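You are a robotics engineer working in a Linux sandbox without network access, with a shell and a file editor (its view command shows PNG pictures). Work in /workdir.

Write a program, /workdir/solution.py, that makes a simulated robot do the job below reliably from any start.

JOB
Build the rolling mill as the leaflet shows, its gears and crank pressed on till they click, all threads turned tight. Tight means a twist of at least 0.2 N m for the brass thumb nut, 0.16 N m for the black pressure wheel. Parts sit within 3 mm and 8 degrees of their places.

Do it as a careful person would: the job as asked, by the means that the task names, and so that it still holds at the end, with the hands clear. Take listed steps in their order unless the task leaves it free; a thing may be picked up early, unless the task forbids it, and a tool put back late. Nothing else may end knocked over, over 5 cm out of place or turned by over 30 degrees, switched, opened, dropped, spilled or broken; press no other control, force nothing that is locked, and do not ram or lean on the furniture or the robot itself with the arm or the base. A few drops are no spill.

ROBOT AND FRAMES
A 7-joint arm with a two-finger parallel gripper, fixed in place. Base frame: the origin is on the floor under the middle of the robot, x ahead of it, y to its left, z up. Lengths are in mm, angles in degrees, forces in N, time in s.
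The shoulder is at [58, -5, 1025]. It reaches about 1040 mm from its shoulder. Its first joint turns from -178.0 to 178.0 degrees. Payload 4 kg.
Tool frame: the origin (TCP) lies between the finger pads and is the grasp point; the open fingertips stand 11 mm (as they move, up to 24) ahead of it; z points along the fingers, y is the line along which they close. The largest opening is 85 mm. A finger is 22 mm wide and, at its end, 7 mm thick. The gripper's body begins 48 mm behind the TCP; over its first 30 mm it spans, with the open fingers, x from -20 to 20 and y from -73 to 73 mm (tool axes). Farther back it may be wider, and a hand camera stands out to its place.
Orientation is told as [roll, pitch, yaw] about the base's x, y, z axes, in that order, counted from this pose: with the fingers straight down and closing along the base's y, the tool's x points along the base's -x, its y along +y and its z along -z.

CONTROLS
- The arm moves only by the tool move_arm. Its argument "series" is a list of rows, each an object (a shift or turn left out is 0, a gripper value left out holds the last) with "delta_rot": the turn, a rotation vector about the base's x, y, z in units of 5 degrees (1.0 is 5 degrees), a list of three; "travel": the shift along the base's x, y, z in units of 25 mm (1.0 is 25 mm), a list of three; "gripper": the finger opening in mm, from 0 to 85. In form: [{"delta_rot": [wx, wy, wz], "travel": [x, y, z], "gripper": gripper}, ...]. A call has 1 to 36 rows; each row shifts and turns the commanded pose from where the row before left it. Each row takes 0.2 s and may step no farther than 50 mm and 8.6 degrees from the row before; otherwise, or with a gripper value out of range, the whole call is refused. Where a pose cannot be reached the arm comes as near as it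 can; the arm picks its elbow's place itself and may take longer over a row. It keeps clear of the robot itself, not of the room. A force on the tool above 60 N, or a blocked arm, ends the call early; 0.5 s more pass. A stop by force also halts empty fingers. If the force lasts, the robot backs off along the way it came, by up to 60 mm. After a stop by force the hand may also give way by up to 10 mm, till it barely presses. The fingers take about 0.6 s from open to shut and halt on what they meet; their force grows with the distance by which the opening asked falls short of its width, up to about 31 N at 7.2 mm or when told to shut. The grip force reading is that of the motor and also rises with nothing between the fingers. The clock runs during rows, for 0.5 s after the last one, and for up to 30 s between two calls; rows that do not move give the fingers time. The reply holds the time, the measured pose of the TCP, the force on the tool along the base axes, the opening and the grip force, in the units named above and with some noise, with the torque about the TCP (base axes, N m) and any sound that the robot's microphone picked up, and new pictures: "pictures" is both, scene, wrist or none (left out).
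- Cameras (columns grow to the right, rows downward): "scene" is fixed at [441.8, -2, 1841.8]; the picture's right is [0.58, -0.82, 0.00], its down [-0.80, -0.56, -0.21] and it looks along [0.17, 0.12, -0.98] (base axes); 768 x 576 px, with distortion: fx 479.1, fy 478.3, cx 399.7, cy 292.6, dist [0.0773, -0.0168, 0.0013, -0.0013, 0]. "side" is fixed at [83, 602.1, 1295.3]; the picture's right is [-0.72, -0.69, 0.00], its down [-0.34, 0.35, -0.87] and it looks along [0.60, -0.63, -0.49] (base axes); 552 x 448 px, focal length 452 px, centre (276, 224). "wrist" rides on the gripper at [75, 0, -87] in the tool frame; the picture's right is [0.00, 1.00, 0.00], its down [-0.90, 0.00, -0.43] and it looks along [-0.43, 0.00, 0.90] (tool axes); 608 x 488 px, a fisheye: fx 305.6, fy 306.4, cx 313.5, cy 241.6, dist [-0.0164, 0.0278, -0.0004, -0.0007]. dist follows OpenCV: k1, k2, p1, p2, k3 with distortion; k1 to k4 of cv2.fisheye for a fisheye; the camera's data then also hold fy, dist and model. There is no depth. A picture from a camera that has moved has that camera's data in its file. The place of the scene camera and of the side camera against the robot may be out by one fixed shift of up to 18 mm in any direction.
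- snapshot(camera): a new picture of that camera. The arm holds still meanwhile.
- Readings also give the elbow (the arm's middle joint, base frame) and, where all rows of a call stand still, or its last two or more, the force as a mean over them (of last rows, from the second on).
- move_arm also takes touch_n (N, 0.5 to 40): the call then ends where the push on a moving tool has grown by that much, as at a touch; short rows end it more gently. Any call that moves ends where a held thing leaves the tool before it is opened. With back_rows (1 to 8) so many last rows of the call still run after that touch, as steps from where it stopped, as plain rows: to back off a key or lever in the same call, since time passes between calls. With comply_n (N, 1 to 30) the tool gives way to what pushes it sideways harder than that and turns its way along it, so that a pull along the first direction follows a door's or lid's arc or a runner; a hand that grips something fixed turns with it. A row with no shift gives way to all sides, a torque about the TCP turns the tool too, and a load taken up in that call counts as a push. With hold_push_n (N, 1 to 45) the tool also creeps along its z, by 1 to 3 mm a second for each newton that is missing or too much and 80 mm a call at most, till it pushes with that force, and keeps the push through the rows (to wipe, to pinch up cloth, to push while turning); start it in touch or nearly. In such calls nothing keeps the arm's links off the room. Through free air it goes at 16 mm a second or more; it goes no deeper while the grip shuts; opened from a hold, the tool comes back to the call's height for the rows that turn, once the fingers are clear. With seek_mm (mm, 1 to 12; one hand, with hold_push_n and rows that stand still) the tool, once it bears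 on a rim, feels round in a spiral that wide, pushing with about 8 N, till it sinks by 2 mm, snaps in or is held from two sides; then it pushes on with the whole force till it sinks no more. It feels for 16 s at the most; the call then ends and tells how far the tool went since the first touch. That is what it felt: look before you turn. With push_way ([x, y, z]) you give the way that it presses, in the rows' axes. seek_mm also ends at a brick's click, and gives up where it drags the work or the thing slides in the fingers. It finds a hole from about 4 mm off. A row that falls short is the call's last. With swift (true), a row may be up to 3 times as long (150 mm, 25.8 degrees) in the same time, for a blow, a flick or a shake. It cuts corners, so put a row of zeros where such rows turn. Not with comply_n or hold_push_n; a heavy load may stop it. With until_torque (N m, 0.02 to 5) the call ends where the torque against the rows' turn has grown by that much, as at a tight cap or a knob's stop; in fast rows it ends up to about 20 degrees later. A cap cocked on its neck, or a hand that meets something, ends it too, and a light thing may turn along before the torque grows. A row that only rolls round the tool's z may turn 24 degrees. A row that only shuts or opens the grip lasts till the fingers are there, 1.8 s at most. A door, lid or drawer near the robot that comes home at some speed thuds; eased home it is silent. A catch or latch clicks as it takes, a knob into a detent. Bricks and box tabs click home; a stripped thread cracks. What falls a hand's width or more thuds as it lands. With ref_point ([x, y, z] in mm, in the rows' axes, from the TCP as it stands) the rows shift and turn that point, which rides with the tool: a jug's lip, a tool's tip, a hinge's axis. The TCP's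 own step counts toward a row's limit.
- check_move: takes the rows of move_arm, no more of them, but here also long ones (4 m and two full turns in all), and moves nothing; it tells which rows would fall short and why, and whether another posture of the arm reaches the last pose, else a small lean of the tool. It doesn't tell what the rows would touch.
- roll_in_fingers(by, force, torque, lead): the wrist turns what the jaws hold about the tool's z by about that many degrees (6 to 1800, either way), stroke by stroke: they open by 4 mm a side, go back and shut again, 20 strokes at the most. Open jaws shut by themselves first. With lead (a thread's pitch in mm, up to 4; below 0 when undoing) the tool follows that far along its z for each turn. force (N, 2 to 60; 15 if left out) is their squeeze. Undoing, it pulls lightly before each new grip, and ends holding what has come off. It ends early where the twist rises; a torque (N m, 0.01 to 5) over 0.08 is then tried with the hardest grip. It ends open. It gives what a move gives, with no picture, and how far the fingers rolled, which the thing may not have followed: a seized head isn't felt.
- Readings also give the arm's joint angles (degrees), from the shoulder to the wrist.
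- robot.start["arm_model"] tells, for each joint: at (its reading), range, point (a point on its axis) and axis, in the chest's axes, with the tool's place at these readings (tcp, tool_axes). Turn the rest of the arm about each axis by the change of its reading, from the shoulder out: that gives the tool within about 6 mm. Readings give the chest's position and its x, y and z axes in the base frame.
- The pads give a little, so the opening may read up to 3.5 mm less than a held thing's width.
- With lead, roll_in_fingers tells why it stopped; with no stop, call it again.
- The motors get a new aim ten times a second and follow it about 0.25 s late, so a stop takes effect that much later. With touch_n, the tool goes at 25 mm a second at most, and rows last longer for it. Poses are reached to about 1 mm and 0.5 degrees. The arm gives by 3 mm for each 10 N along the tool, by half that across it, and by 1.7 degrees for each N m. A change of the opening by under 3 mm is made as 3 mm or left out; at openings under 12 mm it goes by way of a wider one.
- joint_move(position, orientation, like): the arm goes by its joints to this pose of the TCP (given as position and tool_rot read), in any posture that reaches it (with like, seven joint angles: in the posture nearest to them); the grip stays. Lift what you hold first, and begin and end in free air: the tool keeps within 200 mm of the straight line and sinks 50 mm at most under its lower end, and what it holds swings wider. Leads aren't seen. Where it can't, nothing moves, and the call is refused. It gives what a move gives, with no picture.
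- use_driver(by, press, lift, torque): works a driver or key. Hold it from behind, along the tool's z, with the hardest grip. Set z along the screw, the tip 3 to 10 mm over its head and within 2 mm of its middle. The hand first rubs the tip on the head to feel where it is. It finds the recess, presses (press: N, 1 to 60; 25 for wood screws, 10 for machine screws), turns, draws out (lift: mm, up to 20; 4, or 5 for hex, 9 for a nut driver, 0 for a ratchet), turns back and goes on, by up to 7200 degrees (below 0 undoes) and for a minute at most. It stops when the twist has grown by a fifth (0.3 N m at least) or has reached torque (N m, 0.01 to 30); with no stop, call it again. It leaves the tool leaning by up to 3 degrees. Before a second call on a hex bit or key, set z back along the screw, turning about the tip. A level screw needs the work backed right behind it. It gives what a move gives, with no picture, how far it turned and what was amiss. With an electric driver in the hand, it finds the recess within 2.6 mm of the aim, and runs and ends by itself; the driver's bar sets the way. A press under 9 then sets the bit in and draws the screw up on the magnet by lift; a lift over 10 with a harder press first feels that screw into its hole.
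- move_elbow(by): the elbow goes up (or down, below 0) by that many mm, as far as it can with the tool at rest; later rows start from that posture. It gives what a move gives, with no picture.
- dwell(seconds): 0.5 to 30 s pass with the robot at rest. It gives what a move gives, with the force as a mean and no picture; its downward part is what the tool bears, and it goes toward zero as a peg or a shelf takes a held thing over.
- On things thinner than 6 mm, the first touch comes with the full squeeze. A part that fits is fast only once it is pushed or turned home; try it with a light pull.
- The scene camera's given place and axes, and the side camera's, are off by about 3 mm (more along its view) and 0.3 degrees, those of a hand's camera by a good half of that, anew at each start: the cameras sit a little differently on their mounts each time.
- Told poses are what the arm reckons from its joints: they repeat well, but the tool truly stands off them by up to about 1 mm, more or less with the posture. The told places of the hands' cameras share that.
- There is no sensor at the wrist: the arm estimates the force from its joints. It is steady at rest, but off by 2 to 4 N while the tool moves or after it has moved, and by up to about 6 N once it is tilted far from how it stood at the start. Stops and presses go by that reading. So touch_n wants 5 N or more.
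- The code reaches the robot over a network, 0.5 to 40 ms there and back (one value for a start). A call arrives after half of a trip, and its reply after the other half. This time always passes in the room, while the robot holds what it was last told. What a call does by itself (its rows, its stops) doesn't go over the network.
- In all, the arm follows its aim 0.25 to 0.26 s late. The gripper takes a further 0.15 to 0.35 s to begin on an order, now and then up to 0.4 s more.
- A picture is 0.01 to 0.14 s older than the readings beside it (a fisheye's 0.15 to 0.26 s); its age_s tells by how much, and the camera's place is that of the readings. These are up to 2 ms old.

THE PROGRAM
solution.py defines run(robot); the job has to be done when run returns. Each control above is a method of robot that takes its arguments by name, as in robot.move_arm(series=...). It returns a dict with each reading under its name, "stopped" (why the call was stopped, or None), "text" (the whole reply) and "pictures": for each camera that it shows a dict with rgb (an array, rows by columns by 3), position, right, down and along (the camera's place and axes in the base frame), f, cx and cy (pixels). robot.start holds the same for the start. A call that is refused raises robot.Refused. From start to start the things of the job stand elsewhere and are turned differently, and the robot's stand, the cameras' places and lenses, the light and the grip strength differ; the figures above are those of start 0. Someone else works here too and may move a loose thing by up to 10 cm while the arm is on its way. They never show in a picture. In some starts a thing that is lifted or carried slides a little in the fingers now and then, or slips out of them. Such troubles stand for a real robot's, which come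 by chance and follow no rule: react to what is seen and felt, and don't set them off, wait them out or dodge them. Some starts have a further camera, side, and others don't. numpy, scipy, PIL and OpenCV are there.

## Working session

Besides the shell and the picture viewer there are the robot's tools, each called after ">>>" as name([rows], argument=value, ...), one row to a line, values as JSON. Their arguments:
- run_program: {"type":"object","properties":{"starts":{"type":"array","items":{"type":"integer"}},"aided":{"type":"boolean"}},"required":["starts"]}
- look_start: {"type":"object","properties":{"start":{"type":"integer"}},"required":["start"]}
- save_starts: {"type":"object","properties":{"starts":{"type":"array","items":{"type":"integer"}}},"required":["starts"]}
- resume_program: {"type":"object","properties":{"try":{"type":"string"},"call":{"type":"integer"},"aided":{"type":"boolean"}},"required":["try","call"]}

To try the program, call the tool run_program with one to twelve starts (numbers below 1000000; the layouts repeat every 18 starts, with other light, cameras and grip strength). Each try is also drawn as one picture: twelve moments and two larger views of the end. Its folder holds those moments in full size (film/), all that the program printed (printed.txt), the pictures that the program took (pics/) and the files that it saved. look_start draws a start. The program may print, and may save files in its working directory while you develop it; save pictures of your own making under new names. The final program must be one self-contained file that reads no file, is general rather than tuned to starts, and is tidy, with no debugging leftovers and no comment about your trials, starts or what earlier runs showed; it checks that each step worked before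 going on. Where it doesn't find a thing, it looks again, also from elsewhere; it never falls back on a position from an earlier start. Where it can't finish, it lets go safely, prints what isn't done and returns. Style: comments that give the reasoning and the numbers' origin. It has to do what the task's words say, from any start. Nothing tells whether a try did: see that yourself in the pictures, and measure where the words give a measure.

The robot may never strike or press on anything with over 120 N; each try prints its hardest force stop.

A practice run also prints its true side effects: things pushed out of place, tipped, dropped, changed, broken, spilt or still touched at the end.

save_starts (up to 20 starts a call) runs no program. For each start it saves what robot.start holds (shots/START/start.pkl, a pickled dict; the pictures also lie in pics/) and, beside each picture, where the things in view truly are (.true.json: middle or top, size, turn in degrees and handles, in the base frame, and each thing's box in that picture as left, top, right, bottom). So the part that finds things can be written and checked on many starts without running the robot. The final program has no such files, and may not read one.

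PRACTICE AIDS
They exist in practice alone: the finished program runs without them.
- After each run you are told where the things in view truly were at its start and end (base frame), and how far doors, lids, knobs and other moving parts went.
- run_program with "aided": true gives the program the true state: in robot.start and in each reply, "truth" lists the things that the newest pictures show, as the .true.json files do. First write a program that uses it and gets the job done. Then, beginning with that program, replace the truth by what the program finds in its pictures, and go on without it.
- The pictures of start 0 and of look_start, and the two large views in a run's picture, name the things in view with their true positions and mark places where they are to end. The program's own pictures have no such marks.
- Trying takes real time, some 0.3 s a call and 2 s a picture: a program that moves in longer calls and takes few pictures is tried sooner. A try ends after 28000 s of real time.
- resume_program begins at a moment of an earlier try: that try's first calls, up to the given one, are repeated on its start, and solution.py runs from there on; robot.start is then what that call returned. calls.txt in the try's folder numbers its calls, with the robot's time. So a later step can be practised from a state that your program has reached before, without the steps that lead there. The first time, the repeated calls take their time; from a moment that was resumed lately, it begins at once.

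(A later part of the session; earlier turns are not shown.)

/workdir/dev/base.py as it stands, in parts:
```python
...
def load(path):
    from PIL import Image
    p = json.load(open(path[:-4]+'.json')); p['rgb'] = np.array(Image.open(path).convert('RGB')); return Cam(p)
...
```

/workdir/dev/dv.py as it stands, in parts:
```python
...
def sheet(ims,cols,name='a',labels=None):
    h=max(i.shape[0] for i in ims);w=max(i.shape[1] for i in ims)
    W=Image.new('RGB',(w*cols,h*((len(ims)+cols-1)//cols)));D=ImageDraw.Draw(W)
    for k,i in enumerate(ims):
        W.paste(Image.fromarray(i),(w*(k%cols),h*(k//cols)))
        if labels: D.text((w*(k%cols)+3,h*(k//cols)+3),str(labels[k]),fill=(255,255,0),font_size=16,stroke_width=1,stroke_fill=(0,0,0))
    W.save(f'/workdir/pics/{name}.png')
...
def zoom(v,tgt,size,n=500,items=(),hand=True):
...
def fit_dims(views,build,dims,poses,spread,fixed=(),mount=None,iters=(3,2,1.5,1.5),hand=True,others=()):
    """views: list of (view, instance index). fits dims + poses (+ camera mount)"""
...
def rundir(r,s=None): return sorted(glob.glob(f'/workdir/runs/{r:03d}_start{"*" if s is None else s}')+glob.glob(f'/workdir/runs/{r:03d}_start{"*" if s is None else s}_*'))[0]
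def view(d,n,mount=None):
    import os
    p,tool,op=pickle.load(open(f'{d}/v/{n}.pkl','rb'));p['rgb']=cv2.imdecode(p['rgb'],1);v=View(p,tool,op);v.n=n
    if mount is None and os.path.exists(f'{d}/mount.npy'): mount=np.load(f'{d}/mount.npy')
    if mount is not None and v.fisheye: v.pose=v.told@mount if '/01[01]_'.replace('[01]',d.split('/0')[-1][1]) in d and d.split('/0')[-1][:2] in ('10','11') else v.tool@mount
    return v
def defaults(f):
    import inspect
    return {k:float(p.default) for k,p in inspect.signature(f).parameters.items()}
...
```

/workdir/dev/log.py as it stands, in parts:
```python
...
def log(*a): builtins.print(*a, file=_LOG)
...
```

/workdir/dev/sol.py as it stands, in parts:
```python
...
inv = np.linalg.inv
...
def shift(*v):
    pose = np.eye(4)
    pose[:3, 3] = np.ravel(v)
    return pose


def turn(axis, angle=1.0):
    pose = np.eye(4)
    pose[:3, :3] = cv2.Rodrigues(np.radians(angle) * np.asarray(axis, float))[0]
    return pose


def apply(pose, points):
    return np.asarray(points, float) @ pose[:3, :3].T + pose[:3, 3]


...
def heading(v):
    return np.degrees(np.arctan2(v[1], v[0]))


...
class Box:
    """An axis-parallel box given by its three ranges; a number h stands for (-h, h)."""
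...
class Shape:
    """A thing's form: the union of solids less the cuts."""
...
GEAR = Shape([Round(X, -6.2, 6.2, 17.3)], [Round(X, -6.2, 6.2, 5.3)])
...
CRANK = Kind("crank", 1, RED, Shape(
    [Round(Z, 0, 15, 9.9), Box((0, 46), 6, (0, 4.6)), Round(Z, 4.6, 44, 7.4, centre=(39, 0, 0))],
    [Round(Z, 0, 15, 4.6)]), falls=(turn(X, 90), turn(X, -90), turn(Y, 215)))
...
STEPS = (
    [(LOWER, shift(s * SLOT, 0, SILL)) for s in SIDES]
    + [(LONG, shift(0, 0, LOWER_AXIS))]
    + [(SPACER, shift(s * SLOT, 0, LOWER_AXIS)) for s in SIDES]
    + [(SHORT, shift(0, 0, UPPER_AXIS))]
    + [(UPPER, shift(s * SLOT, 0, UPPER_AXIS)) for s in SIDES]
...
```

```bash
cd /workdir; cat > dev/lg.sh <<'E'
#!/bin/bash
cat /workdir/runs/$1*/log.txt | grep -v "way h" | sed 's/the force on the tool changed.*/TOUCH/; s/ T\[[^]]*\]//; s/; the commanded pose is now the measured one//' | cut -c1-${2:-260}
E
chmod +x dev/lg.sh; dev/lg.sh 018
```

```text
  view 1
== ck 184 16 brass gear real 0s
brass gear 7.277972400210391 True 35 [10.27  0.   15.13] [-0.26  0.   -0.97]
  #185 t624 move n16 pic g=51.0 p[580.5 117.6 867.7] F[-0.2 -0.3 3.0] o50.7 g0.0 j[8 73 -19 72 -44] 
  view 2
seen [-0.21 -0.73  0.  ] [-1.12] 0.88 0.8990384615384616
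  #186 t626 move n6 p[649.9 38.5 809.0] F[1.3 -0.4 0.8] o50.7 g0.1 j[9 57 -19 76 -39] 
  #187 t628 move n2 touch_n=8 p[649.5 38.8 777.6] F[1.6 0.2 1.3] o50.7 g0.0 j[9 58 -19 73 -38] 
  #188 t630 move n2 g=0.0 p[650.3 38.8 778.0] F[1.2 -0.6 0.8] o33.9 g40.3 j[9 58 -19 73 -38] 
grip -1.1000000000000014
  #189 t631 move n3 p[650.2 39.1 808.1] F[1.0 -1.2 -0.1] o33.9 g40.3 j[9 57 -19 76 -39] 
  #190 t633 move n9 pic p[618.1 125.3 808.1] F[-1.4 0.3 0.3] o33.9 g41.1 j[0 81 -27 53 -28] 
  view 3
frame [-2.07 -0.28 -0.1 ] [-0.02] 0.62
hand [ 0.92  0.39 -3.2   0.01  1.7   0.02] ray -3.12 perp -1.19 y 0.39 0.39
  #191 t634 move n3 p[616.2 128.9 807.4] F[-1.3 -0.2 0.5] o33.9 g40.4 j[0 81 -27 52 -28] 
   off [33.74  0.6   0.49] [ 0.11 -0.25 -0.13]
== ck 191 hover real 17s
  #192 t636 move n3 pic touch_n=7 p[600.6 144.0 808.8] F[-2.4 0.8 3.7] o33.9 g40.6 j[0 84 -27 50 -28] stopped in row 1: TOUCH
   off [11.98  0.22  1.93] [ 0.1  -0.05 -0.03]
  view 4
   TRUE brass gear [70.81  0.98 53.1 ] [34.0, 34.0, 12.0] yaw 90 tilt 90 [772.0, 815.0]
== ck 192 on real 20s
  #193 t640 move n5 pic hold_push_n=24 seek_mm=2.5 push_way=[-0.71 0.71 -0.0] p[592.4 151.7 809.6] F[4.3 -3.7 3.3] o33.9 g40.4 j[0 89 -27 45 -29] the tool went since the first touch: [-1.5, 1.1, 0.9] | heard: snap | stopped in row 5: it sank and bears again, o
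   off [1.45 0.02 2.3 ] [ 0.28 -2.85 -0.83]
   TRUE long steel roll [14.95  0.26 54.1 ] [34.0, 34.0, 140.0] yaw 90 tilt 90 [775.0, 813.0]
   TRUE short steel roll [ 6.46  0.25 89.1 ] [34.0, 34.0, 122.0] yaw -90 tilt 90 [811.0, 846.0]
   TRUE brass gear [60.2   0.27 54.1 ] [34.0, 34.0, 12.0] yaw 90 tilt 90 [772.0, 815.0]
  view 5
  #194 t641 move n3 g=41.0 p[592.4 151.7 809.6] F[1.3 1.4 2.2] o40.9 g0.2 j[0 89 -27 45 -29] 
  #195 t643 move n6 pic p[620.1 123.2 810.3] F[-0.2 -0.2 2.4] o40.9 g0.1 j[1 83 -26 50 -28] 
  view 6
   TRUE brass gear [60.2   0.27 54.1 ] [34.0, 34.0, 12.0] yaw 90 tilt 90 [772.0, 815.0]
== ck 195 17 black gear real 31s
black gear 7.085758888148472 True 35 [10.27  0.   15.13] [-0.26  0.   -0.97]
  #196 t647 move n8 pic g=51.0 p[614.0 81.2 837.5] F[1.2 -1.0 2.7] o50.7 g0.1 j[8 67 -19 73 -41] 
  view 7
seen [-0.23 -0.54  0.  ] [0.47] 0.57 0.9192064856796445
  #197 t648 move n6 p[682.0 -0.2 808.1] F[-0.6 -1.0 0.3] o50.7 g0.0 j[9 44 -18 84 -38] 
  #198 t650 move n2 touch_n=8 p[682.0 0.5 777.1] F[-1.6 -0.8 2.7] o50.7 g0.2 j[9 46 -18 80 -37] 
  #199 t652 move n2 g=0.0 p[682.1 0.5 777.2] F[-1.8 -0.7 2.6] o33.9 g40.2 j[9 46 -18 80 -37] 
grip -1.1000000000000014
  #200 t653 move n3 p[681.6 -0.2 807.4] F[-0.6 -1.5 -0.1] o33.9 g40.9 j[9 44 -18 83 -38] 
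  #201 t656 move n10 pic p[610.0 140.0 843.4] F[1.1 0.6 1.7] o33.9 g40.9 j[7 65 -18 74 -45] 
  view 8
frame [-1.84 -0.39 -0.96] [-0.] 0.67
hand [ 0.76 -0.16 -2.99 -0.01  0.69 -0.05] ray -2.84 perp -1.20 y -0.16 0.35
   TRUE black gear [80.    0.27 88.1 ] [34.0, 34.0, 12.0] yaw 99 tilt 90 [811.0, 845.0]
  #202 t657 move n3 p[607.2 141.8 840.5] F[0.7 0.4 1.6] o33.9 g41.1 j[7 66 -18 73 -45] 
   off [17.55 -0.08 -0.41] [ 0.    0.1  -0.15]
== ck 202 hover real 46s
  #203 t658 move n3 pic touch_n=7 p[604.2 144.7 840.6] F[0.9 0.1 1.5] o33.9 g40.8 j[7 67 -18 72 -45] stopped in row 1: TOUCH
   off [13.49 -0.08 -0.4 ] [ 0.09 -0.4  -0.48]
  view 9
== ck 203 on real 49s
  #204 t663 move n5 pic hold_push_n=24 seek_mm=2.5 push_way=[-0.71 0.71 -0.0] p[595.6 154.7 844.4] F[7.6 -5.5 0.5] o33.9 g41.1 j[8 71 -17 69 -47] the tool went since the first touch: [-8.5, 10.3, 3.9] | heard: snap | stopped in row 5: it sank and bears again, 
   off [0.85 0.86 3.04] [ 0.28 -2.6   0.08]
   TRUE long steel roll [14.95  0.26 54.1 ] [34.0, 34.0, 140.0] yaw 90 tilt 90 [775.0, 813.0]
   TRUE short steel roll [ 6.46  0.25 89.1 ] [34.0, 34.0, 122.0] yaw -91 tilt 90 [811.0, 846.0]
   TRUE black gear [60.91  0.97 89.1 ] [34.0, 34.0, 12.0] yaw 93 tilt 90 [811.0, 846.0]
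  view 10
  #205 t665 move n3 g=41.0 p[595.6 154.6 844.4] F[-0.4 -1.9 2.2] o40.9 g0.2 j[8 71 -18 69 -46] 
  #206 t666 move n6 pic p[622.7 126.4 844.2] F[-0.0 0.9 2.8] o40.9 g0.1 j[8 64 -17 73 -44] 
  view 11
   TRUE black gear [60.91  0.97 89.1 ] [34.0, 34.0, 12.0] yaw 91 tilt 90 [811.0, 846.0]
== ck 206 18 crank real 63s
crank 6.712404722747337 True 14.8 [24.46  0.   40.2 ] [ 0.77  0.   -0.64]
  #207 t677 move n24 pic g=30.8 p[906.2 270.6 840.3] F[-2.5 0.2 1.4] o30.8 g0.1 j[-30 28 -14 44 64] 
  view 12
seen [-1.05 -1.16  0.  ] [-0.04] 0.78 0.9571836346336822
  #208 t678 move n4 p[897.3 258.4 814.4] F[-1.8 1.8 0.6] o30.8 g0.0 j[-32 34 -15 39 68] 
  #209 t681 move n2 touch_n=8 p[897.3 258.1 780.5] F[-1.9 0.9 3.1] o30.8 g0.0 j[-33 34 -15 38 71] 
  #210 t682 move n2 g=0.0 p[897.3 258.1 780.8] F[-2.2 1.4 2.8] o15.7 g40.7 j[-33 34 -15 38 71] 
grip 0.8999999999999986
  #211 t683 move n3 p[897.2 258.4 810.3] F[-2.6 0.6 1.9] o15.7 g40.7 j[-32 34 -15 39 68] 
  #212 t689 move n26 pic p[639.5 110.4 769.0] F[-1.1 0.9 2.8] o15.7 g40.9 j[-8 23 -19 104 -44] 
  view 13
frame [-0.55  0.12  0.39] [-0.08] 0.71
hand [-0.12  0.16  0.16  0.22 -0.92 -0.71] ray 0.53 perp 0.34 y -0.19 0.51
  #213 t690 move n3 p[637.2 111.7 770.1] F[-1.7 1.1 2.8] o15.7 g40.6 j[-8 25 -19 103 -44] 
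   off [20.26  0.32  0.14] [ 0.02 -0.3   0.14]
== ck 213 hover real 86s
  #214 t692 move n3 pic touch_n=7 p[623.6 125.2 770.5] F[4.2 -0.8 0.8] o15.7 g40.5 j[-8 33 -19 99 -44] 
   off [1.22 0.38 0.75] [-0.29 -0.    0.09]
  view 14
== ck 214 on real 90s
  #215 t694 move n5 pic hold_push_n=24 seek_mm=2.5 push_way=[-0.71 0.71 -0.0] p[622.2 126.6 771.0] F[11.6 -6.1 -0.4] o15.7 g40.5 j[-8 39 -18 93 -43] the tool went since the first touch: [-1.2, 1.2, 0.5] | heard: snap | stopped in row 5: it sank and bears again
   off [-1.89  0.47 -0.76] [ 0.26 -2.8  -0.35]
   TRUE long steel roll [14.95  0.26 54.1 ] [34.0, 34.0, 140.0] yaw 91 tilt 90 [774.0, 813.0]
   TRUE short steel roll [ 6.46  0.25 89.1 ] [34.0, 34.0, 122.0] yaw -90 tilt 90 [811.0, 846.0]
  view 15
  #216 t696 move n3 g=20.8 p[622.1 126.6 770.9] F[1.8 -0.9 1.0] o21.3 g0.0 j[-8 39 -18 93 -43] 
  #217 t698 move n6 pic p[649.3 98.2 770.6] F[-0.7 -1.2 0.6] o21.3 g0.1 j[-7 23 -18 103 -44] 
  view 16
== ck 217 end real 100s
```

```bash
cd /workdir/dev; cat > q.py <<'E'
from dv import *
d=rundir(18)
N=(3,4,6,8,11,12,13,15,16)
sheet([view(d,n).rgb for n in N],3,'a',N)
E
python q.py
```

```text
(no output)
```

View /workdir/pics/a.png

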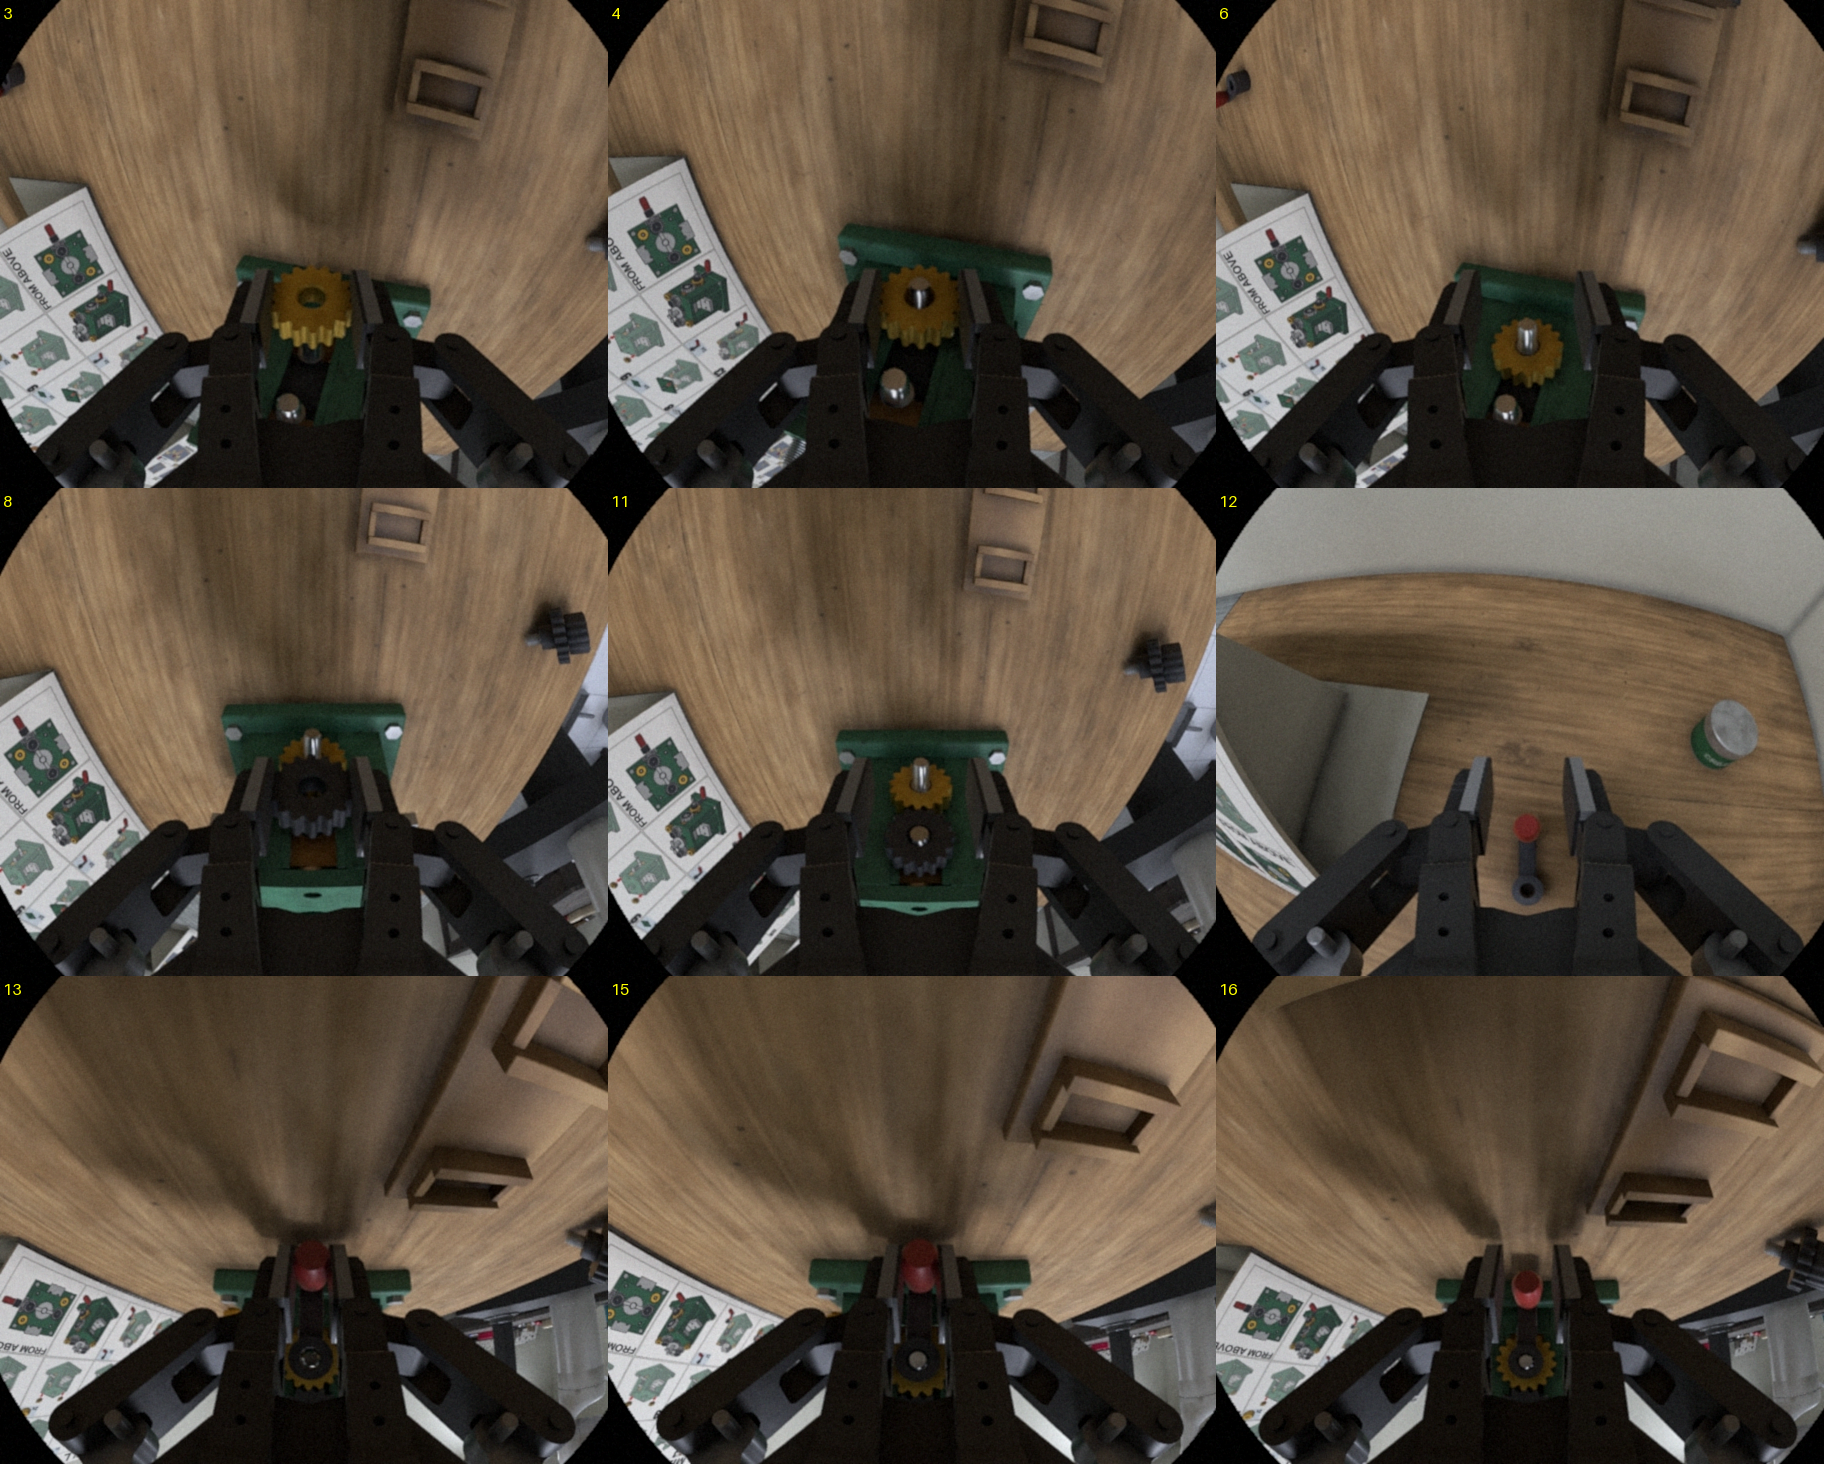

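```bash
cd /workdir/dev
cat > q.py <<'E'
from dv import *
import dims as D
d=rundir(18);c=pickle.load(open(d+'/ck184.pkl','rb'));T={n:p for n,p,_ in c['things']}
def pocket(a=10,b=15,ia=6.5,ib=12,h=11,bh=4,bx=17,by=19,gx=50):
    return Shape([Box((-bx,gx+bx),by,(0,bh))]+[Box((x-a,x+a),b,(bh,h)) for x in (0,gx)],[Box((x-ia,x+ia),ib,(bh,h)) for x in (0,gx)],1)
p=T['brass gear'];p=shift(p[0,3],p[1,3],739.9)@turn(Z,heading(T['black gear'][:3,3]-p[:3,3]))
V=[view(d,n) for n in (3,4,6,7,8,11,13,15,16)]
dd,P,_=fit_dims([(v,0) for v in V[3:]],pocket,defaults(pocket),[p],[1,1,0,0,0,1],iters=(8,6,4,3,2,1.5))
ims=[zoom(v,p[:3,3],90,400,[(pocket(**dd),P[0])]) for v in (V[4],V[6])]
c=pickle.load(open(rundir(12)+'/ck15.pkl','rb'));T0={n:p for n,p,_ in c['things']}
def cradle(a=46,b=26,g=70,bh=5,cx=22,cw=5,cy=16,cd=2.5,h=10):
    return Shape([Box(a,(-b,g+b),(0,bh))]+[Box((s*cx-cw,s*cx+cw),(y+t*cy-cd,y+t*cy+cd),(bh,h)) for s in (-1,1) for t in (-1,1) for y in (0,g)],step=1)
p=T0['long roller'];p=shift(p[0,3],p[1,3],739.9)@turn(Z,heading(T0['short roller'][:3,3]-p[:3,3])-90)
V=[view(rundir(13),n,c['mount']) for n in (2,3,4,5)]+[view(rundir(12),n) for n in (39,40,41,42)]
dd,P,_=fit_dims([(v,0) for v in V],cradle,defaults(cradle),[p],[1,1,0,0,0,1],iters=(8,6,4,3,2,1.5))
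ims+=[zoom(v,p[:3,3],150,400,[(cradle(**dd),P[0])]) for v in V[1:3]]
V=[view(d,n) for n in (12,13,14,16)];c=pickle.load(open(d+'/ck213.pkl','rb'))
dd=defaults(D.crank);dd.update(h=15,L=39,l=46,hh=44,w=6,hr=7.8,hr2=6.5)
for v in V[1:3]: v.pose=T['crank']@inv(v.tool@c['in_hand'])@v.pose; v.tool=T['crank']@inv(c['in_hand'])
ims+=[zoom(v,apply(T['crank'],[20,0,15]),90,400,[(CRANK.shape,T['crank'])]) for v in V[:2]]
ims+=[zoom(V[3],apply(c['mill'],[85,0,35]),90,400,[(CRANK.shape,c['mill']@STEPS[-1][1])])]
c=pickle.load(open(d+'/ck191.pkl','rb'));v=view(d,3)
ims+=[zoom(v,(v.tool@c['in_hand'])[:3,3],60,400,[(GEAR,v.tool@c['in_hand'])])]
sheet(ims,4)
E
python q.py
```

```text
a=10.91, b=14.95, ia=6.77, ib=12.45, h=12.61, bh=5.66, bx=16.85, by=19.69, gx=50.44 | score 0.54 rms 0.51
  pose [642.29  45.51 739.9 ] yaw -48.99 [0. 0. 1.]
a=44.59, b=26.59(±0.6), g=70.17(±1.2), bh=6.57, cx=21.82(±1.4), cw=3.74(±1.4), cy=16.89(±1.4), cd=2.61(±1.4), h=6.21(±1.4) | score 0.66 rms 0.42
  pose [387.65 398.43 739.9 ] yaw -61.15 [0. 0. 1.]
```

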